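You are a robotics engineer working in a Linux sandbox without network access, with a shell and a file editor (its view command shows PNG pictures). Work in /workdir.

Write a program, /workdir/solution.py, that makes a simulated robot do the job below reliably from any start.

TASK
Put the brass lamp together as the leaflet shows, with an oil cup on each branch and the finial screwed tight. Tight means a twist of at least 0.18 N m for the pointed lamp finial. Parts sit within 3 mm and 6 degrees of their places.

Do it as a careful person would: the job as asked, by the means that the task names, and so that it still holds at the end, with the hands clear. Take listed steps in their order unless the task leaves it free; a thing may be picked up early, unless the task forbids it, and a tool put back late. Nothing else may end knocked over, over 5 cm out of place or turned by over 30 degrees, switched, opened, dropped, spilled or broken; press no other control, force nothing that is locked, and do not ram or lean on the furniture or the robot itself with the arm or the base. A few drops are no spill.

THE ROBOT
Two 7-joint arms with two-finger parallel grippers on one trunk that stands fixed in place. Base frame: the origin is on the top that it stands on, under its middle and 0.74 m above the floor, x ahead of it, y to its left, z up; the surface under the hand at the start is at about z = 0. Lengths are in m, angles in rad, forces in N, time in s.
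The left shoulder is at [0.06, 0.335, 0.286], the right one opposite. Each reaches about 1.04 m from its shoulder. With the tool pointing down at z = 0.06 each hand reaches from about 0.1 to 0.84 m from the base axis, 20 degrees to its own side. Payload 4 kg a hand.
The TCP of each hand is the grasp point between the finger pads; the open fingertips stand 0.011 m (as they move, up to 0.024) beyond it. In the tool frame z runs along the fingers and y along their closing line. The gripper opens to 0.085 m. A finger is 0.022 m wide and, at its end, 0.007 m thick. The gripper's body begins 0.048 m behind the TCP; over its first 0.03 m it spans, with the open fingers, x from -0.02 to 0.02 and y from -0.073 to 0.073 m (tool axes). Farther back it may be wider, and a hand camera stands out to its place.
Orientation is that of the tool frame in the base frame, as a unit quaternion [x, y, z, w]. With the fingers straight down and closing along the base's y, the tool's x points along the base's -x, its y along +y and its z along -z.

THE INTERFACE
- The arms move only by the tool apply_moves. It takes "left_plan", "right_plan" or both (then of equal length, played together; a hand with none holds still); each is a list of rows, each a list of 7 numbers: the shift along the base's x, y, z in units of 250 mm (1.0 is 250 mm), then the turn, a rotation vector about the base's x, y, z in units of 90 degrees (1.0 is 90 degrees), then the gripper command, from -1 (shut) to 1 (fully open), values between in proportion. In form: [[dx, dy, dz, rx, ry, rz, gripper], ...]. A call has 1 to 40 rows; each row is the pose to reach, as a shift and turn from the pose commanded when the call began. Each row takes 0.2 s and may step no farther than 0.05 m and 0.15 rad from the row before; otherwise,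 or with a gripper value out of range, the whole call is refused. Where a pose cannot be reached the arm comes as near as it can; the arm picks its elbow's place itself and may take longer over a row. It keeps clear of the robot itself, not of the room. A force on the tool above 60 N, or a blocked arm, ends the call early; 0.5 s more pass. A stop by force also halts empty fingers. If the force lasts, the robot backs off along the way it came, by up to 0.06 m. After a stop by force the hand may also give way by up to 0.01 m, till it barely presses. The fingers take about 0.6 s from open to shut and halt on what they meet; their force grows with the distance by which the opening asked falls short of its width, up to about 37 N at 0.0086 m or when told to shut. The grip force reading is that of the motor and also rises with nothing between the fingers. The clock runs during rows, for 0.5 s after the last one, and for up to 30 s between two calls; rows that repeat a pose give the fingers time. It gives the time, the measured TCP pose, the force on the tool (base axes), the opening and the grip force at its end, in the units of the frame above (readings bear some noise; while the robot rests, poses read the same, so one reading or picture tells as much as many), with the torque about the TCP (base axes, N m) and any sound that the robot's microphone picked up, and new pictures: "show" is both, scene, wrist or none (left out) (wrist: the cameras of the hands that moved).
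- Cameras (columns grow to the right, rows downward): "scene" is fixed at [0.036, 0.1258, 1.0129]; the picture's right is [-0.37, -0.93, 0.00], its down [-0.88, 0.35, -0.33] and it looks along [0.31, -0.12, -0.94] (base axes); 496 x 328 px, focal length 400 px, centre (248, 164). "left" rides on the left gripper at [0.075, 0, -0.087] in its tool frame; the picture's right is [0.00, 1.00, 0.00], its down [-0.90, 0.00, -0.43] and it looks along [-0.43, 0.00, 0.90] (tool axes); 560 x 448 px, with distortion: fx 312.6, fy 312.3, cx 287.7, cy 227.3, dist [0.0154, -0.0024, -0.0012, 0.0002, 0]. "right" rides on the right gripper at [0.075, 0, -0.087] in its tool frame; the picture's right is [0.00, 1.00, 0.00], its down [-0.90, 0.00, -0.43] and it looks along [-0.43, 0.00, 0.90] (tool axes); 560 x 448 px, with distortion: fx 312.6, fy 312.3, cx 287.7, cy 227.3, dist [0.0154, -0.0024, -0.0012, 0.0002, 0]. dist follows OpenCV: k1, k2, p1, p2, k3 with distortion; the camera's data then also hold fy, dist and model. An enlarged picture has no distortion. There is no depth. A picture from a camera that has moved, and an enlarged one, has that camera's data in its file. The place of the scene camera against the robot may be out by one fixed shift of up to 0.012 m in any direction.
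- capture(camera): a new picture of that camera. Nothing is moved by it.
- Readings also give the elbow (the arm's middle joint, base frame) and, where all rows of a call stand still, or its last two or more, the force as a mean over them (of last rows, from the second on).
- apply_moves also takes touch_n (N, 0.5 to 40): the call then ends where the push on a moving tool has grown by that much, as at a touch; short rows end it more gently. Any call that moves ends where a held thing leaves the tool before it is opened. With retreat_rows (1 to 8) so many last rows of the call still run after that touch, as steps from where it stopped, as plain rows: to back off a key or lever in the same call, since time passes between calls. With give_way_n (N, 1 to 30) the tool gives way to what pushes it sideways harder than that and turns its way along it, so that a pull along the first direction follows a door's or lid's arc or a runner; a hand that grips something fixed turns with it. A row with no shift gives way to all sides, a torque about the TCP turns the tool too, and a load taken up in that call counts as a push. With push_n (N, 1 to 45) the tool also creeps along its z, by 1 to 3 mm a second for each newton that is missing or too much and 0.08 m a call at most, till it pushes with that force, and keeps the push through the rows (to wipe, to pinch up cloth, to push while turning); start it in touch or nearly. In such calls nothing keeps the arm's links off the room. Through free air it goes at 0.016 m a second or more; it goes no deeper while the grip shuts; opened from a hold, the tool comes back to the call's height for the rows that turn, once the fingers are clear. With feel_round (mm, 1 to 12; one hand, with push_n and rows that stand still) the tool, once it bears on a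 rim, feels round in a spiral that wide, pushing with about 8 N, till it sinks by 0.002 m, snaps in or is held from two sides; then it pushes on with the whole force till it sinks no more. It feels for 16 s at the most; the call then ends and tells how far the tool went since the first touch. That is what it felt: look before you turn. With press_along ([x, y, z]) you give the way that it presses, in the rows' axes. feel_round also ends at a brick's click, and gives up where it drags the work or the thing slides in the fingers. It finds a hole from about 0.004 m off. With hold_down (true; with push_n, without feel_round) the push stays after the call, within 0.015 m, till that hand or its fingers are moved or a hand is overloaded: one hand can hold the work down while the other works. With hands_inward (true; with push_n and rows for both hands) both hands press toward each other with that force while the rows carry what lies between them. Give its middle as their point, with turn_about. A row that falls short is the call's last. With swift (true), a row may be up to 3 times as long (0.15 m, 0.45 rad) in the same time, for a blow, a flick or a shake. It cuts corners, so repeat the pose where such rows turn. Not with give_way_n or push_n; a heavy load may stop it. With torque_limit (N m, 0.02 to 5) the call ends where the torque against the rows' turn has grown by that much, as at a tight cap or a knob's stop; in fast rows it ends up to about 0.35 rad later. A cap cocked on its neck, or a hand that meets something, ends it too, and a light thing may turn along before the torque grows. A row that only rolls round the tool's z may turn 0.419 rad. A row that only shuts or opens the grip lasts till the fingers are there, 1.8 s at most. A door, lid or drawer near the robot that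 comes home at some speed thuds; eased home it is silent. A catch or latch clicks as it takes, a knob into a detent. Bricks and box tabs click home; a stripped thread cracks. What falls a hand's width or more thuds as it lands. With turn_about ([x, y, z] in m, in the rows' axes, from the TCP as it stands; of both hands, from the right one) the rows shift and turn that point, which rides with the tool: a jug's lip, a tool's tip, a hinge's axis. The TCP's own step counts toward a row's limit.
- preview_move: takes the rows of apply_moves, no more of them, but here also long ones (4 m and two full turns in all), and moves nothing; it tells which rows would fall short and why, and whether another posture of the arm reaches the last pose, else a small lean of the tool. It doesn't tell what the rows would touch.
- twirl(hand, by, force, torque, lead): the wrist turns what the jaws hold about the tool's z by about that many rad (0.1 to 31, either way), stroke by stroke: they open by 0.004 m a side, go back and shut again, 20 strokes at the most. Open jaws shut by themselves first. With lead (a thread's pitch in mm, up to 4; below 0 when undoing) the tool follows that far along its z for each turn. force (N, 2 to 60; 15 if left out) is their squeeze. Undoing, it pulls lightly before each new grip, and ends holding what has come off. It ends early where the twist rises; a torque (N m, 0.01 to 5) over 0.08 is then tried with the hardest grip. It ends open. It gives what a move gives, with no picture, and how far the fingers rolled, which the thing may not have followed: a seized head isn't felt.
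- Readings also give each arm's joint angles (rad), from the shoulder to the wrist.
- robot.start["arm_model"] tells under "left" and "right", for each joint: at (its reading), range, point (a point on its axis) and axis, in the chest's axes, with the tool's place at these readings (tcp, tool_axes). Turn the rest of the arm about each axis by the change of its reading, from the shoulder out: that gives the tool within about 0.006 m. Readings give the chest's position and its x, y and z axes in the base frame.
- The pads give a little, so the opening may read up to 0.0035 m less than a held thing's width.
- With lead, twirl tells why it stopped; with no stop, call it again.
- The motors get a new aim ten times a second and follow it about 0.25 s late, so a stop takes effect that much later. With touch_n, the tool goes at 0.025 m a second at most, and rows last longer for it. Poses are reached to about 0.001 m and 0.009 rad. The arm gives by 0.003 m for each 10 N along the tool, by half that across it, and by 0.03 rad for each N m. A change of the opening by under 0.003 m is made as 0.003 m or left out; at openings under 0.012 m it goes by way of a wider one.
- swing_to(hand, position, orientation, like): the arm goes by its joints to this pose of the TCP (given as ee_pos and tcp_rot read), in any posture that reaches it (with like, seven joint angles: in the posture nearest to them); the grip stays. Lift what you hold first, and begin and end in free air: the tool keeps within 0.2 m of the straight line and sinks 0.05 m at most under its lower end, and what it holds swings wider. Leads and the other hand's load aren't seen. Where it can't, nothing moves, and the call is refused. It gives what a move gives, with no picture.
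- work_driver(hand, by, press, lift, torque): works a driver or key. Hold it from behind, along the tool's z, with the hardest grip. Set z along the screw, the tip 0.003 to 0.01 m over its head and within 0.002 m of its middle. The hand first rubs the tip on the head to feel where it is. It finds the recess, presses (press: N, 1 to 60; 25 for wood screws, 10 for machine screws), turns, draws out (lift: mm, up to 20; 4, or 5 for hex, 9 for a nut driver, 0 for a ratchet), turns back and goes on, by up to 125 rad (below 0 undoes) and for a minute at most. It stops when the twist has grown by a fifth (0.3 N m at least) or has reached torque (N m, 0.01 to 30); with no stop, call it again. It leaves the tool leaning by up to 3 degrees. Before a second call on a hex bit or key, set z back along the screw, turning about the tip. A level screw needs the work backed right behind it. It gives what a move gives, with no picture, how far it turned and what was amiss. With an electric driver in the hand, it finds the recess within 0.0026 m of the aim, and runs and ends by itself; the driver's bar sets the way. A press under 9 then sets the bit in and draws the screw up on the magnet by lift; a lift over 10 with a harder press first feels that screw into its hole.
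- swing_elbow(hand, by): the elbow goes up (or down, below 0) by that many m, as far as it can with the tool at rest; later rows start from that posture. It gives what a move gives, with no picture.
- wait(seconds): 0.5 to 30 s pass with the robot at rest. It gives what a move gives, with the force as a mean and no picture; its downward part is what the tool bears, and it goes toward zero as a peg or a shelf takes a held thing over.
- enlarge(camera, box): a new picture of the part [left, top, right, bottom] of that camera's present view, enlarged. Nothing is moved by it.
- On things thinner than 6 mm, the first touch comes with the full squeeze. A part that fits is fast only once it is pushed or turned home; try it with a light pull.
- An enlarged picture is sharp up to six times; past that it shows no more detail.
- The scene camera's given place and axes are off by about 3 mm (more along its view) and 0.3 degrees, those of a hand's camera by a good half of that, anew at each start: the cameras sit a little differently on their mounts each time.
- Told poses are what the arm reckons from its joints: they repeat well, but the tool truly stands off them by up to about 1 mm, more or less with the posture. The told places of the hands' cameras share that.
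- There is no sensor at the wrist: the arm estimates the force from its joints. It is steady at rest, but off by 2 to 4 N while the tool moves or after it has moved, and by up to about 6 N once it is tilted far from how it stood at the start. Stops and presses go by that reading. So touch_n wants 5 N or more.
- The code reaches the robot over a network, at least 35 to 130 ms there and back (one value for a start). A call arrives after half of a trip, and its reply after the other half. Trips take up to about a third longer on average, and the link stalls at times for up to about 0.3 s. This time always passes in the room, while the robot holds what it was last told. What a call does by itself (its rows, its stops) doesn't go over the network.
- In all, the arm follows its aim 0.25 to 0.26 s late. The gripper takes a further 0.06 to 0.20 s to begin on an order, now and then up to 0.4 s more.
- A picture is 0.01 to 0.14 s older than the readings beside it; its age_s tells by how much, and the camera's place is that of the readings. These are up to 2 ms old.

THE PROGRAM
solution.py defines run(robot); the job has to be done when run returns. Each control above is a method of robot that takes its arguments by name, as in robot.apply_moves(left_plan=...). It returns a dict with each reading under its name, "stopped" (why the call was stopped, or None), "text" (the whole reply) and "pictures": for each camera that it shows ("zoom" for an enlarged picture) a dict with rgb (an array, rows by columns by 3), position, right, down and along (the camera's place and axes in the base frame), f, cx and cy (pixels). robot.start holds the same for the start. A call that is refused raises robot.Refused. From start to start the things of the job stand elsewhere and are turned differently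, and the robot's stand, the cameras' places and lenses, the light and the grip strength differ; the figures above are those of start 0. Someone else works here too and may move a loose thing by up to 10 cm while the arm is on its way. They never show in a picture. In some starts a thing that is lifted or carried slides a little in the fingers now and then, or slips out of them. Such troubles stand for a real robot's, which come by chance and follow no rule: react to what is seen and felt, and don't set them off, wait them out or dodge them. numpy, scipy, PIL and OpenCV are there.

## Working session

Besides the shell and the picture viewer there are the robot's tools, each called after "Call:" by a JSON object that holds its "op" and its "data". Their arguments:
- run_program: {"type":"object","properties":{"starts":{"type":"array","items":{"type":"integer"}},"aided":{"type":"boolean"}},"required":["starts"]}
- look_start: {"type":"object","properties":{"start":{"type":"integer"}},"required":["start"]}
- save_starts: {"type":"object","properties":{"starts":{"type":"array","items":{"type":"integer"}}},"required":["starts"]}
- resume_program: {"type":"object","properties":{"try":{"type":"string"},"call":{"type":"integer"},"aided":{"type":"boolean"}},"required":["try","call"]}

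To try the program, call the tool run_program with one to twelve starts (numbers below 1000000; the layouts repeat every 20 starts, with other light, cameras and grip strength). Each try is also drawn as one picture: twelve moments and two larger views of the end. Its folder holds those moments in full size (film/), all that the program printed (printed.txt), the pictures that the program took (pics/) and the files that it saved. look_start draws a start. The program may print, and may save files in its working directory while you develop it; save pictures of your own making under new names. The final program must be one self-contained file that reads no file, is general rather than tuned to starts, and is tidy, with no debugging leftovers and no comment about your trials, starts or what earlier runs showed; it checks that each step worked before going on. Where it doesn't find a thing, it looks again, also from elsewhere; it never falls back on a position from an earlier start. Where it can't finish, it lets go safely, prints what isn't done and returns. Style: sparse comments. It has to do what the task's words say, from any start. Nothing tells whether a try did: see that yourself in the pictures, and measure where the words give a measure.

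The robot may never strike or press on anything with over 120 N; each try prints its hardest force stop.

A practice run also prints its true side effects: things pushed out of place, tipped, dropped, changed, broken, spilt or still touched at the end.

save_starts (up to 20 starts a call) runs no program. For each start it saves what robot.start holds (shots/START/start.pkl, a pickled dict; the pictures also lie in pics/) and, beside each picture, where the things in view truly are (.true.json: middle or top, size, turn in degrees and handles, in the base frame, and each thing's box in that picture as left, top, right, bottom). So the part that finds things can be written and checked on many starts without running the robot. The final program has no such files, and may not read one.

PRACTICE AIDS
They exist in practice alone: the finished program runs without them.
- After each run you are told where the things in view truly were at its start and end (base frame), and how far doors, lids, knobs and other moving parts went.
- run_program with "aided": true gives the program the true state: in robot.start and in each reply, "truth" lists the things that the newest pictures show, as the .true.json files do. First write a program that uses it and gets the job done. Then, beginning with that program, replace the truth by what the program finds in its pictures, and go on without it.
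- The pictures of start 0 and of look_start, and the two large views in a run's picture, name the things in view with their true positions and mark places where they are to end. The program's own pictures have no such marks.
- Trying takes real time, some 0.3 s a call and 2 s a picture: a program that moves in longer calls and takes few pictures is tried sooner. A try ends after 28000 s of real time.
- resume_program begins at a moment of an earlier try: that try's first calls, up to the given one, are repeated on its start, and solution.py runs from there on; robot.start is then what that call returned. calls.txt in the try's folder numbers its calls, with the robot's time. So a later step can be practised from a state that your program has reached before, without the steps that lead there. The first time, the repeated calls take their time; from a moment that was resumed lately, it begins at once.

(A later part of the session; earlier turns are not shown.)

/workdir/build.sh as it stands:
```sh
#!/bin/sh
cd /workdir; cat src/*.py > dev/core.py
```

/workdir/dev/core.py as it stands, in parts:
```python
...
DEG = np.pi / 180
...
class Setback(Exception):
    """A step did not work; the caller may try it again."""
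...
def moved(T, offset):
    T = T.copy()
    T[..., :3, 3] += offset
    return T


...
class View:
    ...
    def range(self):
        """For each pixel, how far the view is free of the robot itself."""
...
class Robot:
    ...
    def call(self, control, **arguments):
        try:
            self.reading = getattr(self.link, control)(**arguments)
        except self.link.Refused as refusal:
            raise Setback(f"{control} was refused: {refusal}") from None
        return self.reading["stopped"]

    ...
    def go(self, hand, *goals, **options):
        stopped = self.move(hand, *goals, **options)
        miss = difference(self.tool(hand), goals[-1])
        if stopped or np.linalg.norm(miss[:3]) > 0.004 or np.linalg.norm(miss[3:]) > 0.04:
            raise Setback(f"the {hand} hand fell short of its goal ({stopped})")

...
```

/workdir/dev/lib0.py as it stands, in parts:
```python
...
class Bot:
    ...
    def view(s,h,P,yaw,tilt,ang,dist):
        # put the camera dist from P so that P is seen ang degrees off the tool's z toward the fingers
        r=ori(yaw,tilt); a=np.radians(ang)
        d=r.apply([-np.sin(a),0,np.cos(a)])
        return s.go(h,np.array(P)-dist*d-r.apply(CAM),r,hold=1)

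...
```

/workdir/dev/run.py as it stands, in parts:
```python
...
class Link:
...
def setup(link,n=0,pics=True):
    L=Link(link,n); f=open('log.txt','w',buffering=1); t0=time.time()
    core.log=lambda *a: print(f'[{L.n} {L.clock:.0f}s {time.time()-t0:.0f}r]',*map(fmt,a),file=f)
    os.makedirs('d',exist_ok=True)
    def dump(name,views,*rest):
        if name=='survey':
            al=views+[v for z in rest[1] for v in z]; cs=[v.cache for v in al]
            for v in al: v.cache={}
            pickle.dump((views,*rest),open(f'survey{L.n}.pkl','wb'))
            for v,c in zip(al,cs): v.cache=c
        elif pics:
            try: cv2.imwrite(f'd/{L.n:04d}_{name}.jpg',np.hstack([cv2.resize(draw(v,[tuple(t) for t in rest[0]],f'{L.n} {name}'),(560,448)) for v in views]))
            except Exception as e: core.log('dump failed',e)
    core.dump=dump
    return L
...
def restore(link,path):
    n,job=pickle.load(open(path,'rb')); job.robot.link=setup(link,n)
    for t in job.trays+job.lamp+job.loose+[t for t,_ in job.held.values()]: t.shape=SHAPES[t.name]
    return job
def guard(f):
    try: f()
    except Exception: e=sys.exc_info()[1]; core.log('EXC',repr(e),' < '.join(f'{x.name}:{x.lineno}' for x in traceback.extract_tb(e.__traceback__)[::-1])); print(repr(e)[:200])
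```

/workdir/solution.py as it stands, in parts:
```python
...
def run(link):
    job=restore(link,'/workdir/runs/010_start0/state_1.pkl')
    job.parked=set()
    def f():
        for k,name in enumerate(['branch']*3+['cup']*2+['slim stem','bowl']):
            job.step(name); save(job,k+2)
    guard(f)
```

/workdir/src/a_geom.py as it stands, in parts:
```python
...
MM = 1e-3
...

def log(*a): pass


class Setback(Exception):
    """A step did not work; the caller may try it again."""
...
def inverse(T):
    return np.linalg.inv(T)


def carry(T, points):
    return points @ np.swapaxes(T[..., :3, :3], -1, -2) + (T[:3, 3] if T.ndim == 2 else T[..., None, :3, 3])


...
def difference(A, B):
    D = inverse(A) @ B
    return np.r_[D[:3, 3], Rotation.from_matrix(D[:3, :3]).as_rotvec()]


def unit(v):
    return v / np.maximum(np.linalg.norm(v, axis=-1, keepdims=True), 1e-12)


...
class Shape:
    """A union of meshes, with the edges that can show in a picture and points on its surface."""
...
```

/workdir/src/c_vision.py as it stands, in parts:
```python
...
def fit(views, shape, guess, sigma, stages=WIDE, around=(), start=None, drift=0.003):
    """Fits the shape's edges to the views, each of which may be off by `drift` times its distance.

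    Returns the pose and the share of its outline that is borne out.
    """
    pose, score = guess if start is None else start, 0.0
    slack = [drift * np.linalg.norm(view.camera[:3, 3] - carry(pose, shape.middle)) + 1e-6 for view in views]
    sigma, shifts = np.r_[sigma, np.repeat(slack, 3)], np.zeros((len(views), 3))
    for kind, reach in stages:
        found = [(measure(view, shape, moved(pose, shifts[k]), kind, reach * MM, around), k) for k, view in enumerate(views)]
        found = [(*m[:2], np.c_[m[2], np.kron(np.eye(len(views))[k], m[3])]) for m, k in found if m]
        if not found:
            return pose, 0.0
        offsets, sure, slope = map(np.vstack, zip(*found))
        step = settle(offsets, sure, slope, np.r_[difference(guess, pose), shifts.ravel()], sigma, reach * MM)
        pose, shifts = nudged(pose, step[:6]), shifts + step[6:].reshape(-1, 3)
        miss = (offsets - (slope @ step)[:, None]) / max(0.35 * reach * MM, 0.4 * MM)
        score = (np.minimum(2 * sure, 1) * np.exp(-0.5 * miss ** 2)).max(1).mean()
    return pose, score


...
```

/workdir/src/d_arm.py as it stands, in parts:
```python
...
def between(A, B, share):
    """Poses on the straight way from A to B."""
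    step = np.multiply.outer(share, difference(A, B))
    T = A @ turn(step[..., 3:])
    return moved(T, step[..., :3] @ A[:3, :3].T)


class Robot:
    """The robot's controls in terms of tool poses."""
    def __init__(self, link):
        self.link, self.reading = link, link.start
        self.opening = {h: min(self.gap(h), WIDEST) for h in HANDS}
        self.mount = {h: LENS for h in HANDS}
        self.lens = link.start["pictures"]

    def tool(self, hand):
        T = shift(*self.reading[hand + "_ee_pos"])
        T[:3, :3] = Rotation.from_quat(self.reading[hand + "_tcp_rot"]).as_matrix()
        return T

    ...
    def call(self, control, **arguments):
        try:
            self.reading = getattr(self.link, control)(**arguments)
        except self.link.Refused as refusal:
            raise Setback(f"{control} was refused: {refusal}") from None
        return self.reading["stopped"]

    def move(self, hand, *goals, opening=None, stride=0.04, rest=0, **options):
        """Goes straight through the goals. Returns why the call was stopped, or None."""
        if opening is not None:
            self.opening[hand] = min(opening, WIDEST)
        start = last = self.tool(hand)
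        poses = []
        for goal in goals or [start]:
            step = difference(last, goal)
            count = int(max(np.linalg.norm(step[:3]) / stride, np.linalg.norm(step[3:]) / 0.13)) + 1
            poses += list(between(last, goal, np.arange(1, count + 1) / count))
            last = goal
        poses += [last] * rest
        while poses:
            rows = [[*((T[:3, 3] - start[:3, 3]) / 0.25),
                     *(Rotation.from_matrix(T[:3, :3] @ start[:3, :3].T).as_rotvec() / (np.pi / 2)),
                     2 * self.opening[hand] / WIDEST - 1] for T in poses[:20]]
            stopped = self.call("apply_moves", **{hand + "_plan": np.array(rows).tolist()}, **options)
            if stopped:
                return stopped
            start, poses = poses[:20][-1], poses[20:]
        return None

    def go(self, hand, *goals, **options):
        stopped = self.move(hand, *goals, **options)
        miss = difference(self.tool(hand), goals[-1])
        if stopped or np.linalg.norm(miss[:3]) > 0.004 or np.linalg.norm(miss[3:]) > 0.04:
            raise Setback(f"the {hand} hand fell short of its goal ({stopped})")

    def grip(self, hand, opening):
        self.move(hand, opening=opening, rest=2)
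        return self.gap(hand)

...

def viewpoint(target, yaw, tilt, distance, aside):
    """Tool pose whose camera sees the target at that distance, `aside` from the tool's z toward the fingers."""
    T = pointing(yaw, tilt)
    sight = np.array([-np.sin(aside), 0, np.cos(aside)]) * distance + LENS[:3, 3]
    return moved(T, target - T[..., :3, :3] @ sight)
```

View /workdir/tmp/a.png

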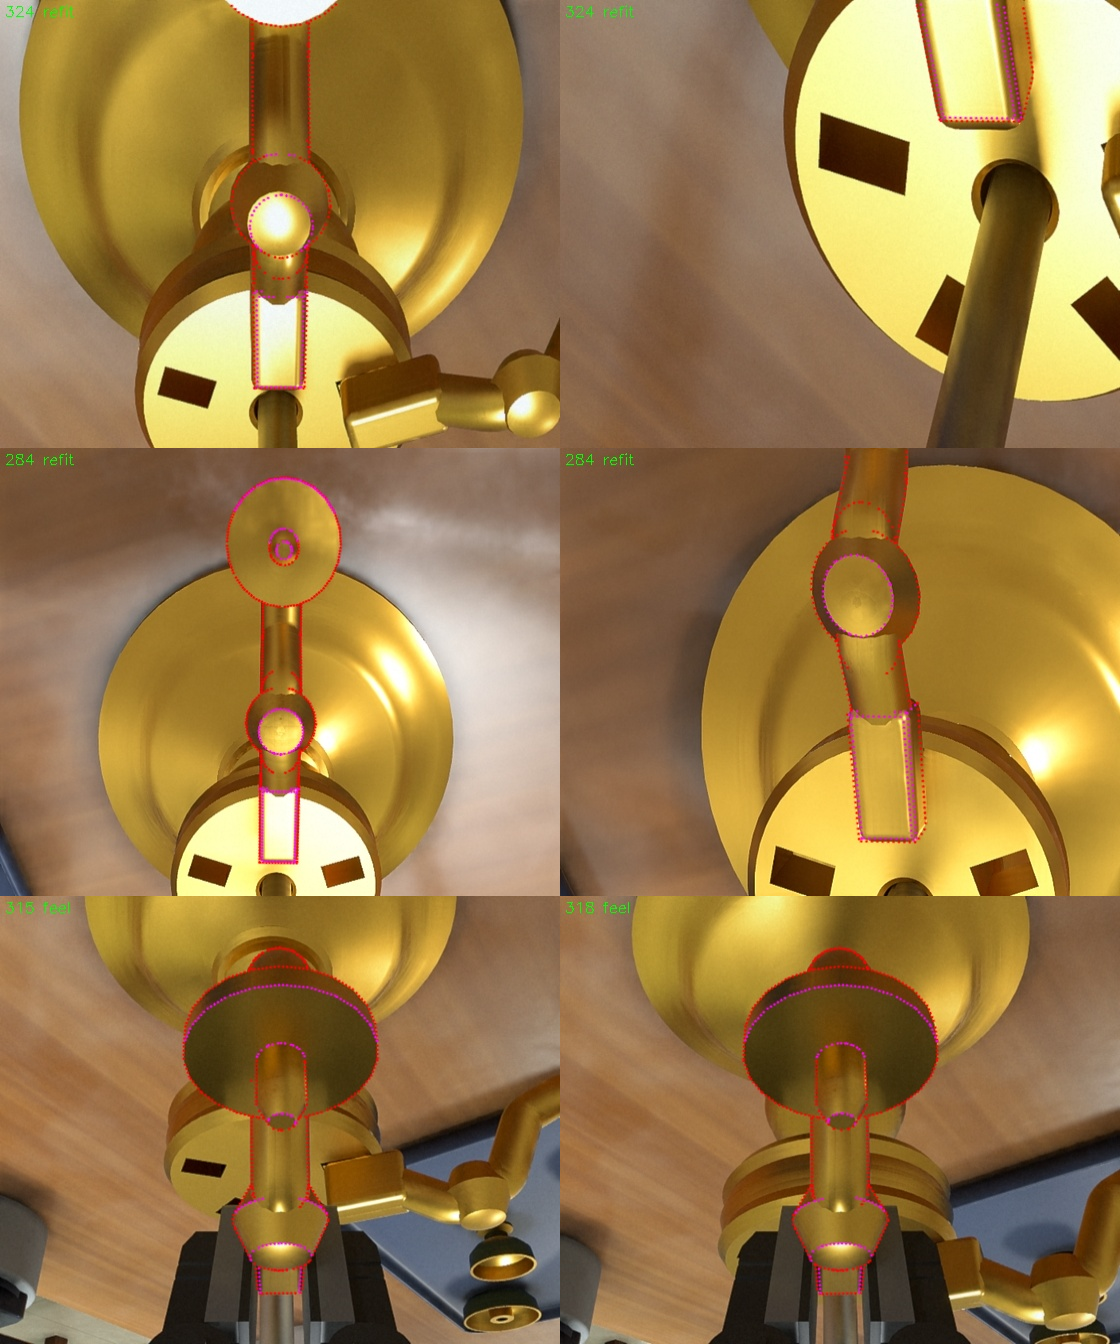

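```bash
cd /workdir
python3 - <<'EOF'
import re
p='src/c_vision.py'; s=open(p).read()
s=s.replace("""    slack = [drift * np.linalg.norm(view.camera[:3, 3] - carry(pose, shape.middle)) + 1e-6 for view in views]
""","""    slack = drift * np.array([np.linalg.norm(view.camera[:3, 3] - carry(pose, shape.middle)) for view in views]) + 1e-6
""")
open(p,'w').write(s)

p='src/a_geom.py'; s=open(p).read()
s=s.rstrip()+'''


def joined(things, frame):
    """One shape for all these things, in that frame."""
    return Shape(*((carry(inverse(frame) @ pose, shape.points) / MM, shape.faces) for shape, pose in things), spacing=20)


'''
s=s.replace('''def unit(v):''','''def apart(A, B):
    """Distance and angle between two poses."""
    return np.linalg.norm(difference(A, B).reshape(2, 3), axis=1)


def unit(v):''')
open(p,'w').write(s)

p='src/d_arm.py'; s=open(p).read()
s=s[:s.index("def viewpoint")].rstrip()+"\n\n"
s=s.replace('''        miss = difference(self.tool(hand), goals[-1])
        if stopped or np.linalg.norm(miss[:3]) > 0.004 or np.linalg.norm(miss[3:]) > 0.04:
''','''        trace("miss", difference(goals[-1], self.tool(hand)) * [1e3, 1e3, 1e3, 57, 57, 57])
        if stopped or (apart(self.tool(hand), goals[-1]) > (0.004, 0.04)).any():
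''')
open(p,'w').write(s)
p='src/a_geom.py'; s=open(p).read()
s=s.replace("def log(*a): pass\n","def log(*a): pass\ndef trace(*a): pass\ndef dump(*a): pass\n")
open(p,'w').write(s)
p='dev/run.py'; s=open(p).read()
s=s.replace("    os.makedirs('d',exist_ok=True)\n","    core.trace=lambda *a: print('     ',*map(fmt,a),file=L.tr)\n    os.makedirs('d',exist_ok=True)\n")
open(p,'w').write(s)
EOF
sed -n 1,60p runs/011_start0/trace.txt | cut -c1-200
```

```text
244 swing_to left 375.6s [0.45  0.288 0.303] [-0.02  0.36  0.    1.45 -0.16  1.54 -0.45] F [-1.5 -1.8 -1.4] gap 0.0723 dq 0.01579
245 swing_to left 2.7s [0.4  0.62 0.38] [-0.72  0.32 -0.01  1.24  0.    1.58 -0.34] F [-0.5 -0.3 -1.8] gap 0.0723 dq 0.02138
246 apply_moves left 1.1s [0.401 0.619 0.38 ] [-0.71  0.32 -0.01  1.23  0.01  1.59 -0.35] F [-0.8 -0.4 -1.9] gap 0.0723 {}
247 apply_moves right 1.4s [ 0.361 -0.64   0.38 ] [-0.77  0.28  0.05  1.29 -0.01  1.57 -2.33] F [ 1.2 -1.4  1.1] gap 0.024 {}
248 swing_to right 2.5s [ 0.554 -0.373  0.316] [-0.12  0.48  0.02  1.2  -0.07  1.5  -1.9 ] F [-1.3 -0.5  0.8] gap 0.024 dq 0.02196
249 swing_to right 2.5s [ 0.5   -0.005  0.241] [ 0.57  0.67  0.02  1.13 -0.14  1.42 -1.48] F [-0.8 -1.   1.1] gap 0.024 dq 0.009699
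250 swing_to right 2.5s [0.187 0.243 0.155] [ 1.24  0.85 -0.01  1.07 -0.19  1.32 -1.06] F [-1.4 -1.  -0.2] gap 0.024 dq 0.03405
251 apply_moves right 1.0s [0.187 0.244 0.155] [ 1.24  0.86 -0.01  1.05 -0.19  1.34 -1.05] F [-0.3 -0.8  1.7] gap 0.024 {}
253 apply_moves right 1.4s [0.181 0.292 0.125] [ 1.28  1.01 -0.01  0.83 -0.2   1.4  -1.1 ] F [ 0.8 -2.   0.1] gap 0.024 {}
255 apply_moves right 1.3s [0.183 0.289 0.068] [ 1.27  1.06 -0.01  0.92 -0.21  1.26 -1.07] F [ 0.8 -0.1  1. ] gap 0.024 {}
256 apply_moves right 1.6s [0.182 0.29  0.048] [ 1.27  1.09 -0.02  0.92 -0.2   1.24 -1.06] F [ 0.1 -0.6  0.7] gap 0.024 {'touch_n': 8}
257 apply_moves right 1.6s [0.182 0.29  0.048] [ 1.27  1.09 -0.01  0.92 -0.2   1.24 -1.06] F [ 0.  -0.8  1.1] gap 0.0099 {}
258 apply_moves right 1.2s [0.183 0.29  0.078] [ 1.27  1.05 -0.01  0.89 -0.2   1.3  -1.07] F [-0.4 -0.3  0.6] gap 0.0099 {}
259 apply_moves right 1.3s [0.182 0.289 0.138] [ 1.27  0.99 -0.01  0.82 -0.2   1.43 -1.1 ] F [ 0.2 -1.2 -0.1] gap 0.0099 {}
261 swing_to right 2.6s [0.273 0.117 0.341] [ 0.81  0.57 -0.02  1.11 -0.49  1.7  -1.03] F [-0.3 -0.9  0.7] gap 0.0099 dq 0.02676
262 swing_to right 1.9s [0.261 0.053 0.273] [ 0.96  0.36 -0.    1.54 -0.17  1.29 -1.17] F [-0.3 -2.  -0.2] gap 0.0099 dq 0.01764
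263 apply_moves right 1.0s [0.262 0.053 0.273] [ 0.96  0.36 -0.    1.54 -0.17  1.3  -1.16] F [ 0.4 -2.2  0.3] gap 0.0099 {}
264 apply_moves right 1.0s [0.262 0.053 0.273] [ 0.96  0.36 -0.    1.54 -0.17  1.3  -1.16] F [ 0.4 -2.3  0.2] gap 0.0099 {}
267 apply_moves right 1.5s [0.282 0.131 0.273] [ 1.01  0.54 -0.01  1.26 -0.17  1.4  -1.24] F [ 0.1 -3.5  0.6] gap 0.0099 {}
270 apply_moves right 1.8s [0.32  0.077 0.274] [ 0.9   0.48  0.01  1.34 -0.17  1.38 -1.11] F [-1.3  0.  -0.6] gap 0.0099 {}
272 apply_moves right 1.5s [0.319 0.076 0.165] [ 0.89  0.58 -0.01  1.56 -0.18  1.07 -1.06] F [-0.9 -0.7 -0.8] gap 0.0099 {}
274 apply_moves right 1.2s [0.319 0.078 0.166] [ 0.89  0.58 -0.01  1.55 -0.19  1.08 -1.06] F [ 0.2 -1.4 -0.2] gap 0.0099 {}
276 apply_moves right 1.2s [0.319 0.078 0.163] [ 0.89  0.59 -0.01  1.55 -0.18  1.07 -1.05] F [ 1.3 -1.5  0.7] gap 0.0099 {}
277 apply_moves right 1.7s [0.319 0.076 0.141] [ 0.88  0.61 -0.01  1.58 -0.19  1.01 -1.04] F [-0.3 -1.5  3.4] gap 0.0099 {'touch_n': 8}
279 apply_moves right 1.5s [0.319 0.076 0.141] [ 0.88  0.61 -0.01  1.58 -0.19  1.01 -1.04] F [-0.8 -1.5  2.9] gap 0.024 {}
280 apply_moves right 1.3s [0.319 0.076 0.161] [ 0.88  0.59 -0.01  1.56 -0.19  1.06 -1.05] F [-0.8  0.3  0.5] gap 0.024 {}
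281 apply_moves right 1.4s [0.32  0.079 0.272] [ 0.89  0.49 -0.    1.33 -0.17  1.39 -1.11] F [-0.2 -1.8  0.4] gap 0.024 {}
283 apply_moves right 1.3s [0.262 0.053 0.273] [ 0.95  0.36 -0.02  1.53 -0.17  1.3  -1.18] F [-2.  -1.   0.5] gap 0.024 {}
285 swing_to right 4.3s [ 0.448 -0.129  0.307] [ 0.39  0.34 -0.    1.45 -0.12  1.39 -1.23] F [ 1.3 -1.7  0.9] gap 0.024 dq 0.01992
286 swing_to right 2.2s [ 0.501 -0.382  0.343] [-0.15  0.33  0.02  1.34 -0.07  1.5  -1.29] F [-0.6 -1.5  1.3] gap 0.024 dq 0.029
287 swing_to right 2.2s [ 0.4   -0.62   0.381] [-0.68  0.32  0.04  1.23 -0.02  1.59 -1.37] F [-0.9  1.2 -0.7] gap 0.024 dq 0.045
288 apply_moves right 1.0s [ 0.4   -0.62   0.379] [-0.68  0.32  0.04  1.24 -0.01  1.58 -1.37] F [ 0.   1.  -0.3] gap 0.024 {}
289 apply_moves left 1.2s [0.4  0.62 0.38] [-0.71  0.32 -0.01  1.23  0.01  1.59 -0.35] F [-0.8 -0.6 -2.3] gap 0.023 {}
290 swing_to left 2.6s [0.387 0.319 0.163] [-0.    0.59  0.    1.67 -0.04  1.38 -0.08] F [-2.3 -1.2 -1. ] gap 0.023 dq 0.009533
291 apply_moves left 1.0s [0.387 0.319 0.164] [-0.01  0.59 -0.    1.67 -0.04  1.38 -0.07] F [-1.8 -1.8 -1. ] gap 0.023 {}
293 apply_moves left 1.4s [0.382 0.37  0.134] [-0.1   0.64  0.03  1.71 -0.    1.3   0.02] F [-1.7 -1.6 -1.3] gap 0.023 {}
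295 apply_moves left 1.3s [0.384 0.367 0.07 ] [-0.09  0.75  0.03  1.75  0.    1.15  0.02] F [-1.9 -0.5 -2. ] gap 0.023 {}
296 apply_moves left 1.6s [0.384 0.368 0.051] [-0.09  0.78  0.02  1.77  0.    1.09  0.02] F [-4.2 -1.6 -0.1] gap 0.023 {'touch_n': 8}
297 apply_moves left 1.4s [0.384 0.368 0.052] [-0.09  0.78  0.02  1.76  0.    1.09  0.02] F [-4.3 -1.5  0.3] gap 0.0099 {}
298 apply_moves left 1.4s [0.383 0.368 0.081] [-0.09  0.72  0.03  1.75  0.    1.16  0.02] F [-2.  -1.9 -3.4] gap 0.0099 {}
299 apply_moves left 1.2s [0.384 0.368 0.141] [-0.09  0.62  0.03  1.71  0.    1.31  0.02] F [-2.5 -0.8 -2.5] gap 0.0099 {}
301 swing_to left 2.8s [0.381 0.203 0.197] [ 0.15  0.42  0.02  1.78 -0.28  1.25 -0.56] F [-1.9 -1.1 -3.1] gap 0.0099 dq 0.01559
302 swing_to left 2.5s [0.317 0.051 0.271] [ 0.37  0.23 -0.04  1.87 -0.56  1.18 -1.16] F [-0.9 -1.3 -4.9] gap 0.0099 dq 0.04894
303 apply_moves left 1.0s [0.318 0.051 0.271] [ 0.38  0.23 -0.04  1.86 -0.55  1.19 -1.17] F [-1.  -1.6 -4.4] gap 0.0099 {}
304 apply_moves left 1.0s [0.318 0.052 0.271] [ 0.37  0.23 -0.04  1.87 -0.56  1.18 -1.15] F [-2.5 -2.2 -4. ] gap 0.0099 {}
307 apply_moves left 1.5s [0.25  0.093 0.271] [ 0.34  0.06 -0.03  2.07 -0.56  1.17 -1.11] F [-2.1 -1.3 -5.4] gap 0.0099 {}
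310 apply_moves left 1.8s [0.311 0.116 0.27 ] [ 0.26  0.17  0.03  1.94 -0.53  1.25 -0.99] F [-3.  -1.4 -2.8] gap 0.0099 {}
312 apply_moves left 1.6s [0.31  0.117 0.164] [ 0.28  0.36  0.05  2.12 -0.64  0.96 -0.76] F [-1.5 -2.1 -2. ] gap 0.0099 {}
314 apply_moves left 1.1s [0.311 0.115 0.163] [ 0.28  0.37  0.05  2.11 -0.64  0.96 -0.76] F [-2.  -1.4 -2.8] gap 0.0099 {}
316 apply_moves left 1.2s [0.311 0.117 0.161] [ 0.28  0.37  0.04  2.12 -0.64  0.95 -0.76] F [-1.8 -2.  -3.2] gap 0.0099 {}
317 apply_moves left 1.7s [0.31  0.115 0.139] [ 0.26  0.42  0.03  2.15 -0.69  0.89 -0.69] F [ 0.  -1.9 -3.5] gap 0.0099 {'touch_n': 8}
319 apply_moves left 1.6s [0.311 0.116 0.139] [ 0.26  0.42  0.03  2.15 -0.68  0.89 -0.69] F [ 0.6 -0.8 -3.1] gap 0.024 {}
320 apply_moves left 1.0s [0.311 0.116 0.16 ] [ 0.27  0.37  0.04  2.12 -0.65  0.94 -0.74] F [-1.9 -1.4 -2.4] gap 0.024 {}
321 apply_moves left 1.4s [0.31  0.114 0.271] [ 0.3   0.17  0.06  1.94 -0.53  1.25 -1.  ] F [-4.3 -0.4 -3.1] gap 0.024 {}
323 apply_moves left 1.3s [0.317 0.051 0.27 ] [ 0.41  0.23  0.    1.86 -0.56  1.19 -1.15] F [-2.2  0.  -1.3] gap 0.024 {}
```

```bash
cd /workdir && ./build.sh && cat > solution.py <<'EOF'
import sys; sys.path.insert(0,'/workdir/dev')
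from run import *
def run(link):
    job=restore(link,'/workdir/runs/010_start0/state_1.pkl')
    r=job.robot; h='left'
    def f():
        r.go(h,moved(r.tool(h),[0,0.1,0]),rest=3)
        T0=r.tool(h); cum=np.zeros(3)
        def mv(d,n=1,rest=0,**o):
            nonlocal cum
            d=np.array(d)*1e-3; cum=cum+d
            rows=[[*(d*(k+1)/n/0.25),0,0,0,0.7] for k in range(n)]; rows+=[rows[-1]]*rest
            r.call('apply_moves',left_plan=rows,**o)
            T=r.tool(h); core.log(d*1e3,n,rest,o,'err',(T[:3,3]-T0[:3,3]-cum)*1e3,Rotation.from_matrix(T[:3,:3]@T0[:3,:3].T).as_rotvec()/DEG)
        for k in range(4): mv([0,0,0])
        mv([0,0,0],rest=8)
        for d in ([0,0,-100],[0,0,100]):
            mv(d,3,1)
            for k in range(3): mv([0,0,0])
        mv([0,0,-100],10,6)
        mv([0,0,0])
        for d in ([0,1,0],[0,1,0],[0,-1,0],[0,-1,0],[1,0,0],[1,0,0],[-1,0,0],[-1,0,0],[0,0,-2],[0,0,-2]):
            mv(d,1,1)
        for k in range(5): mv([0,0,-5],2,1,touch_n=8)
        mv([0,0,25],2,1)
        for k in range(2):
            mv([0,0,-25],2,1,touch_n=8); mv([0,0,0]); mv([0,0,25],2,1)
        r.call('wait',seconds=3); mv([0,0,0])
    guard(f)
EOF
```

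```text
(no output)
```

Call:
{"op": "resume_program", "data": {"try": "010_start0", "call": 243}}

```text
start 0: the program ran to its end; ended at 419 s after 40 calls; force stops 0; side effects: none; picture: runs/012_start0/film.png
truly, at the start (base frame, m): lamp foot middle [0.292, 0.084, 0.097], turned 23.0 degrees; thick lamp stem middle [0.234, -0.11, 0.032], turned 169.0 degrees; five-slot lamp hub middle [0.146, -0.201, 0.01], turned 13.0 degrees; slim lamp stem middle [0.346, -0.261, 0.029], turned 150.0 degrees; wide oil bowl middle [0.248, -0.312, 0.014], turned -90.0 degrees; lamp branch middle [0.258, 0.422, 0.021], turned 177.0 degrees; small oil cup middle [0.354, -0.179, 0.018], turned 85.0 degrees; lamp branch middle [0.404, 0.369, 0.026], turned 6.0 degrees; small oil cup middle [0.283, -0.196, 0.018], turned 101.0 degrees; lamp branch middle [0.293, 0.329, 0.013], turned 76.0 degrees; small oil cup middle [0.333, -0.332, 0.018], turned -90.0 degrees; lamp branch middle [0.208, 0.293, 0.019], turned 8.0 degrees; small oil cup middle [0.391, -0.059, 0.014], turned 98.0 degrees; lamp branch middle [0.409, 0.269, 0.014], turned 143.0 degrees; small oil cup middle [0.418, -0.302, 0.018], turned -90.0 degrees; pointed lamp finial middle [0.441, -0.215, 0.019], turned -106.0 degrees
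truly, at the end (base frame, m): lamp foot middle [0.292, 0.084, 0.097], turned 23.0 degrees; five-slot lamp hub middle [0.292, 0.085, 0.102], turned 3.0 degrees; slim lamp stem middle [0.346, -0.261, 0.029], turned 150.0 degrees; wide oil bowl middle [0.248, -0.312, 0.014], turned -90.0 degrees; small oil cup middle [0.354, -0.179, 0.018], turned 85.0 degrees; lamp branch middle [0.404, 0.369, 0.026], turned 6.0 degrees; small oil cup middle [0.283, -0.196, 0.018], turned 101.0 degrees; lamp branch middle [0.293, 0.329, 0.013], turned 76.0 degrees; small oil cup middle [0.333, -0.332, 0.018], turned -90.0 degrees; lamp branch middle [0.208, 0.293, 0.019], turned 8.0 degrees; small oil cup middle [0.391, -0.059, 0.014], turned 98.0 degrees; lamp branch middle [0.409, 0.269, 0.014], turned 143.0 degrees; small oil cup middle [0.418, -0.302, 0.018], turned -90.0 degrees; pointed lamp finial middle [0.439, -0.215, 0.019], turned -149.0 degrees; branch tray middle [0.313, 0.328, 0.017], turned -90.0 degrees; lamp leaflet middle [0.599, 0.038, 0.133], turned -95.0 degrees
```

```bash
cd /workdir && cut -c1-200 runs/012_start0/log.txt
```

```text
[245 372s 1r] [0. 0. 0.] 1 0 {} err [ 0.1  0.  -0.1] [0. 0. 0.]
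[246 373s 1r] [0. 0. 0.] 1 0 {} err [0.1 0.  0. ] [0. 0. 0.]
[247 374s 2r] [0. 0. 0.] 1 0 {} err [0.1 0.  0. ] [0. 0. 0.]
[248 375s 2r] [0. 0. 0.] 1 0 {} err [ 0.1  0.  -0.1] [0. 0. 0.]
[249 377s 3r] [0. 0. 0.] 1 8 {} err [ 0.1  0.  -0.1] [0. 0. 0.]
[250 379s 3r] [   0.    0. -100.] 3 1 {} err [0.2 0.6 0.2] [-0.06   0.222 -0.22 ]
[251 380s 4r] [0. 0. 0.] 1 0 {} err [0.1 0.6 0.4] [-0.06   0.111 -0.221]
[252 380s 4r] [0. 0. 0.] 1 0 {} err [0.1 0.6 0.4] [-0.06   0.111 -0.221]
[253 381s 4r] [0. 0. 0.] 1 0 {} err [0.1 0.6 0.4] [-0.06   0.111 -0.221]
[254 383s 5r] [  0.   0. 100.] 3 1 {} err [-0.3  0.2  0.7] [0. 0. 0.]
[255 383s 5r] [0. 0. 0.] 1 0 {} err [-0.2  0.3  0.4] [0. 0. 0.]
[256 384s 5r] [0. 0. 0.] 1 0 {} err [-0.2  0.3  0.4] [0. 0. 0.]
[257 385s 6r] [0. 0. 0.] 1 0 {} err [-0.2  0.3  0.4] [0. 0. 0.]
[258 389s 7r] [   0.    0. -100.] 10 6 {} err [-0.1  0.3  0.5] [-0.282 -0.25  -0.162]
[259 390s 7r] [0. 0. 0.] 1 0 {} err [-0.1  0.3  0.4] [-0.171 -0.25  -0.192]
[260 391s 8r] [0. 1. 0.] 1 1 {} err [0.2 0.2 0.3] [-0.282 -0.25  -0.162]
[261 392s 8r] [0. 1. 0.] 1 1 {} err [0.7 0.  0.2] [-0.282 -0.25  -0.162]
[262 393s 9r] [ 0. -1.  0.] 1 1 {} err [0.3 0.1 0.3] [-0.171 -0.25  -0.192]
[263 394s 9r] [ 0. -1.  0.] 1 1 {} err [-0.1  0.3  0.1] [-0.282 -0.25  -0.162]
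[264 395s 9r] [1. 0. 0.] 1 1 {} err [-0.3 -0.2  0.1] [-0.171 -0.25  -0.192]
[265 396s 10r] [1. 0. 0.] 1 1 {} err [0.1 0.5 0. ] [-0.171 -0.25  -0.192]
[266 397s 10r] [-1.  0.  0.] 1 1 {} err [-0.2 -0.2 -0.1] [-0.282 -0.25  -0.162]
[267 398s 10r] [-1.  0.  0.] 1 1 {} err [-0.3  0.4  0.1] [-0.282 -0.25  -0.162]
[268 399s 11r] [ 0.  0. -2.] 1 1 {} err [0.3 0.  0.4] [-0.171 -0.25  -0.192]
[269 400s 11r] [ 0.  0. -2.] 1 1 {} err [0.2 0.2 0.5] [-0.312 -0.36  -0.272]
[270 401s 12r] STOP apply_moves stopped in row 3 (left hand): the force on the tool changed by as much as was asked; the commanded pose now lies on the row's line, as far along as the tool got
[270 401s 12r] [ 0.  0. -5.] 2 1 {'touch_n': 8} err [-0.6  0.   3.5] [-0.564 -0.47  -0.323]
[271 402s 13r] STOP apply_moves stopped in row 3 (left hand): the force on the tool changed by as much as was asked; the commanded pose now lies on the row's line, as far along as the tool got
[271 402s 13r] [ 0.  0. -5.] 2 1 {'touch_n': 8} err [-1.2 -0.1  6.8] [-0.735 -0.58  -0.515]
[272 403s 13r] STOP apply_moves stopped in row 3 (left hand): the force on the tool changed by as much as was asked; the commanded pose now lies on the row's line, as far along as the tool got
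[272 403s 13r] [ 0.  0. -5.] 2 1 {'touch_n': 8} err [-1.8 -0.2  9.9] [-1.02 -0.83 -0.68]
[273 405s 14r] STOP apply_moves stopped in row 3 (left hand): the force on the tool changed by as much as was asked; the commanded pose now lies on the row's line, as far along as the tool got
[273 405s 14r] [ 0.  0. -5.] 2 1 {'touch_n': 8} err [-2.1 -0.5 12.5] [-1.33 -1.3  -0.95]
[274 406s 15r] [ 0.  0. -5.] 2 1 {'touch_n': 8} err [-3.4 -0.9 13.4] [-1.64 -1.66 -1.22]
[275 407s 15r] [ 0.  0. 25.] 2 1 {} err [-2.5 -0.3 12.6] [-1.3  -1.3  -0.84]
[276 409s 16r] STOP apply_moves stopped in row 3 (left hand): the force on the tool changed by as much as was asked; the commanded pose now lies on the row's line, as far along as the tool got
[276 409s 16r] [  0.   0. -25.] 2 1 {'touch_n': 8} err [-3.6 -0.5 14.8] [-1.5  -1.3  -1.14]
[277 410s 16r] [0. 0. 0.] 1 0 {} err [-3.7 -0.5 14.8] [-1.5  -1.3  -1.14]
[278 411s 17r] [ 0.  0. 25.] 2 1 {} err [-2.8 -0.7 15.9] [-1.39 -1.3  -1.17]
[279 413s 19r] [  0.   0. -25.] 2 1 {'touch_n': 8} err [-3.3 -0.9 15.3] [-1.39 -1.19 -1.17]
[280 414s 20r] [0. 0. 0.] 1 0 {} err [-3.2 -0.9 15.5] [-1.5  -1.3  -1.14]
[281 415s 20r] [ 0.  0. 25.] 2 1 {} err [-3.2 -0.4 15.5] [-1.5  -1.3  -1.14]
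[283 419s 21r] [0. 0. 0.] 1 0 {} err [-3.3 -0.4 15.4] [-1.39 -1.3  -1.17]
```

```bash
cd /workdir && sed -n '1,4p;24,42p' runs/012_start0/trace.txt | cut -c1-200; tail -3 runs/010_start0/trace.txt | cut -c1-200
```

```text
244 apply_moves left 371.6s [0.248 0.146 0.251] [ 0.52  0.3   0.04  1.84 -0.24  1.49 -0.39] F [-1.4 -0.3 -2.5] gap 0.0723 {}
      miss [ 1.13  0.39  0.15  0.16 -0.   -0.28]
245 apply_moves left 0.8s [0.248 0.146 0.251] [ 0.52  0.3   0.04  1.84 -0.24  1.49 -0.39] F [-1.5 -0.3 -2.6] gap 0.0723 {}
246 apply_moves left 0.9s [0.248 0.146 0.251] [ 0.52  0.3   0.04  1.84 -0.24  1.49 -0.39] F [-1.5 -0.1 -2.6] gap 0.0723 {}
266 apply_moves left 1.0s [0.249 0.146 0.151] [ 0.5   0.47  0.02  1.98 -0.26  1.18 -0.32] F [-2.4 -2.9 -1.2] gap 0.0723 {}
267 apply_moves left 1.1s [0.248 0.147 0.151] [ 0.5   0.47  0.02  1.98 -0.26  1.18 -0.32] F [-2.2 -2.4 -1.5] gap 0.0723 {}
268 apply_moves left 1.0s [0.248 0.146 0.149] [ 0.52  0.47  0.04  1.99 -0.27  1.18 -0.3 ] F [-1.8 -2.1 -1.6] gap 0.0723 {}
269 apply_moves left 1.0s [0.248 0.147 0.147] [ 0.52  0.47  0.04  1.99 -0.27  1.17 -0.3 ] F [-2.9 -2.4 -1. ] gap 0.0723 {}
270 apply_moves left 1.2s [0.247 0.146 0.145] [ 0.52  0.47  0.04  2.   -0.27  1.16 -0.3 ] F [-1.7 -1.7 -2.8] gap 0.0723 {'touch_n': 8}
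271 apply_moves left 1.2s [0.247 0.146 0.143] [ 0.52  0.47  0.04  2.   -0.27  1.15 -0.29] F [-1.  -1.3 -2.1] gap 0.0723 {'touch_n': 8}
272 apply_moves left 1.2s [0.246 0.146 0.142] [ 0.52  0.47  0.04  2.01 -0.28  1.14 -0.28] F [-1.2 -0.5 -0.8] gap 0.0723 {'touch_n': 8}
273 apply_moves left 1.2s [0.246 0.146 0.139] [ 0.52  0.47  0.03  2.02 -0.28  1.12 -0.28] F [-1.6 -0.9 -0.1] gap 0.0723 {'touch_n': 8}
274 apply_moves left 1.3s [0.244 0.146 0.135] [ 0.52  0.48  0.03  2.03 -0.28  1.1  -0.27] F [-3.1 -0.5  4.4] gap 0.0723 {'touch_n': 8}
275 apply_moves left 1.2s [0.245 0.146 0.159] [ 0.52  0.43  0.03  2.   -0.27  1.18 -0.3 ] F [-3.2 -0.8 -1.5] gap 0.0723 {}
276 apply_moves left 1.9s [0.244 0.146 0.137] [ 0.52  0.48  0.03  2.02 -0.28  1.11 -0.27] F [-1.8 -0.8 -1.6] gap 0.0723 {'touch_n': 8}
277 apply_moves left 0.8s [0.244 0.146 0.137] [ 0.52  0.48  0.03  2.02 -0.28  1.11 -0.27] F [-1.9 -0.9 -1.6] gap 0.0723 {}
278 apply_moves left 1.2s [0.245 0.146 0.163] [ 0.52  0.42  0.03  2.   -0.27  1.19 -0.3 ] F [-1.3  0.  -3. ] gap 0.0723 {}
279 apply_moves left 1.8s [0.245 0.146 0.137] [ 0.51  0.48  0.02  2.02 -0.28  1.11 -0.28] F [-0.7 -0.4 -1.1] gap 0.0723 {'touch_n': 8}
280 apply_moves left 0.8s [0.245 0.146 0.137] [ 0.51  0.48  0.02  2.02 -0.28  1.11 -0.28] F [-0.6 -0.4 -1.3] gap 0.0723 {}
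281 apply_moves left 1.3s [0.245 0.146 0.162] [ 0.51  0.43  0.03  2.   -0.27  1.19 -0.3 ] F [-3.5 -0.9 -1.3] gap 0.0723 {}
282 wait right 3.6s [ 0.36 -0.64  0.38] [-0.76  0.28  0.05  1.29 -0.01  1.57 -2.33] F [ 1.1 -1.4  1.1] gap 0.0851 {'seconds': 3}
283 apply_moves left 0.8s [0.245 0.146 0.162] [ 0.51  0.43  0.03  2.   -0.27  1.19 -0.3 ] F [-3.4 -1.  -1.4] gap 0.0723 {}
239 apply_moves left 1.0s [0.299 0.086 0.138] [ 0.58  0.61  0.03  1.75 -0.29  1.25 -0.39] F [-0.8 -0.8 -1.5] gap 0.0723 {}
240 apply_moves left 1.4s [0.298 0.086 0.252] [ 0.57  0.45  0.03  1.6  -0.28  1.55 -0.47] F [-1.  -0.1 -3. ] gap 0.0723 {}
242 apply_moves left 1.6s [0.247 0.047 0.251] [ 0.68  0.42 -0.01  1.66 -0.32  1.5  -0.59] F [-0.8 -0.4  0.3] gap 0.0723 {}
```

```bash
cd /workdir
python3 - <<'EOF'
p='src/d_arm.py'; s=open(p).read()
s=s.replace('''        self.lens = link.start["pictures"]
''','''        self.lens = link.start["pictures"]
        self.aim = {h: self.tool(h) for h in HANDS}   # best guess of the pose last commanded
''')
s=s.replace('''            raise Setback(f"{control} was refused: {refusal}") from None
''','''            raise Setback(f"{control} was refused: {refusal}") from None
        if "hand" in arguments:
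            self.aim[arguments["hand"]] = self.tool(arguments["hand"])
''')
s=s.replace('''        start = last = self.tool(hand)
        poses = []
        for goal in goals or [start]:
''','''        last, poses = self.aim[hand], []
        for goal in goals or [last]:
''')
s=s.replace('''        while poses:
            rows =''','''        while poses:
            start, batch, poses = self.aim[hand], poses[:20], poses[20:]
            rows =''')
s=s.replace("for T in poses[:20]]","for T in batch]")
s=s.replace('''            if stopped:
                return stopped
            start, poses = poses[:20][-1], poses[20:]
        return None
''','''            astray = stopped or apart(batch[-1], self.tool(hand))[0] > 0.004
            self.aim[hand] = between(batch[-1], self.tool(hand), 1.0 if astray else 0.5 * bool(goals))
            if stopped:
                return stopped
        return None
''')
s=s.replace('''    def grip(self, hand, opening):''','''    def hit(self, hand, goal):
        """Goes to the goal as exactly as the arm can."""
        for _ in range(4):
            self.go(hand, goal, rest=1)
            if apart(self.tool(hand), goal)[0] < 0.4 * MM:
                break

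    def grip(self, hand, opening):''')
open(p,'w').write(s)
EOF
grep -n "def between" -A6 src/d_arm.py
```

```text
145:def between(A, B, share):
146-    """Poses on the straight way from A to B."""
147-    step = np.multiply.outer(share, difference(A, B))
148-    T = A @ turn(step[..., 3:])
149-    return moved(T, step[..., :3] @ A[:3, :3].T)
150-
151-
```

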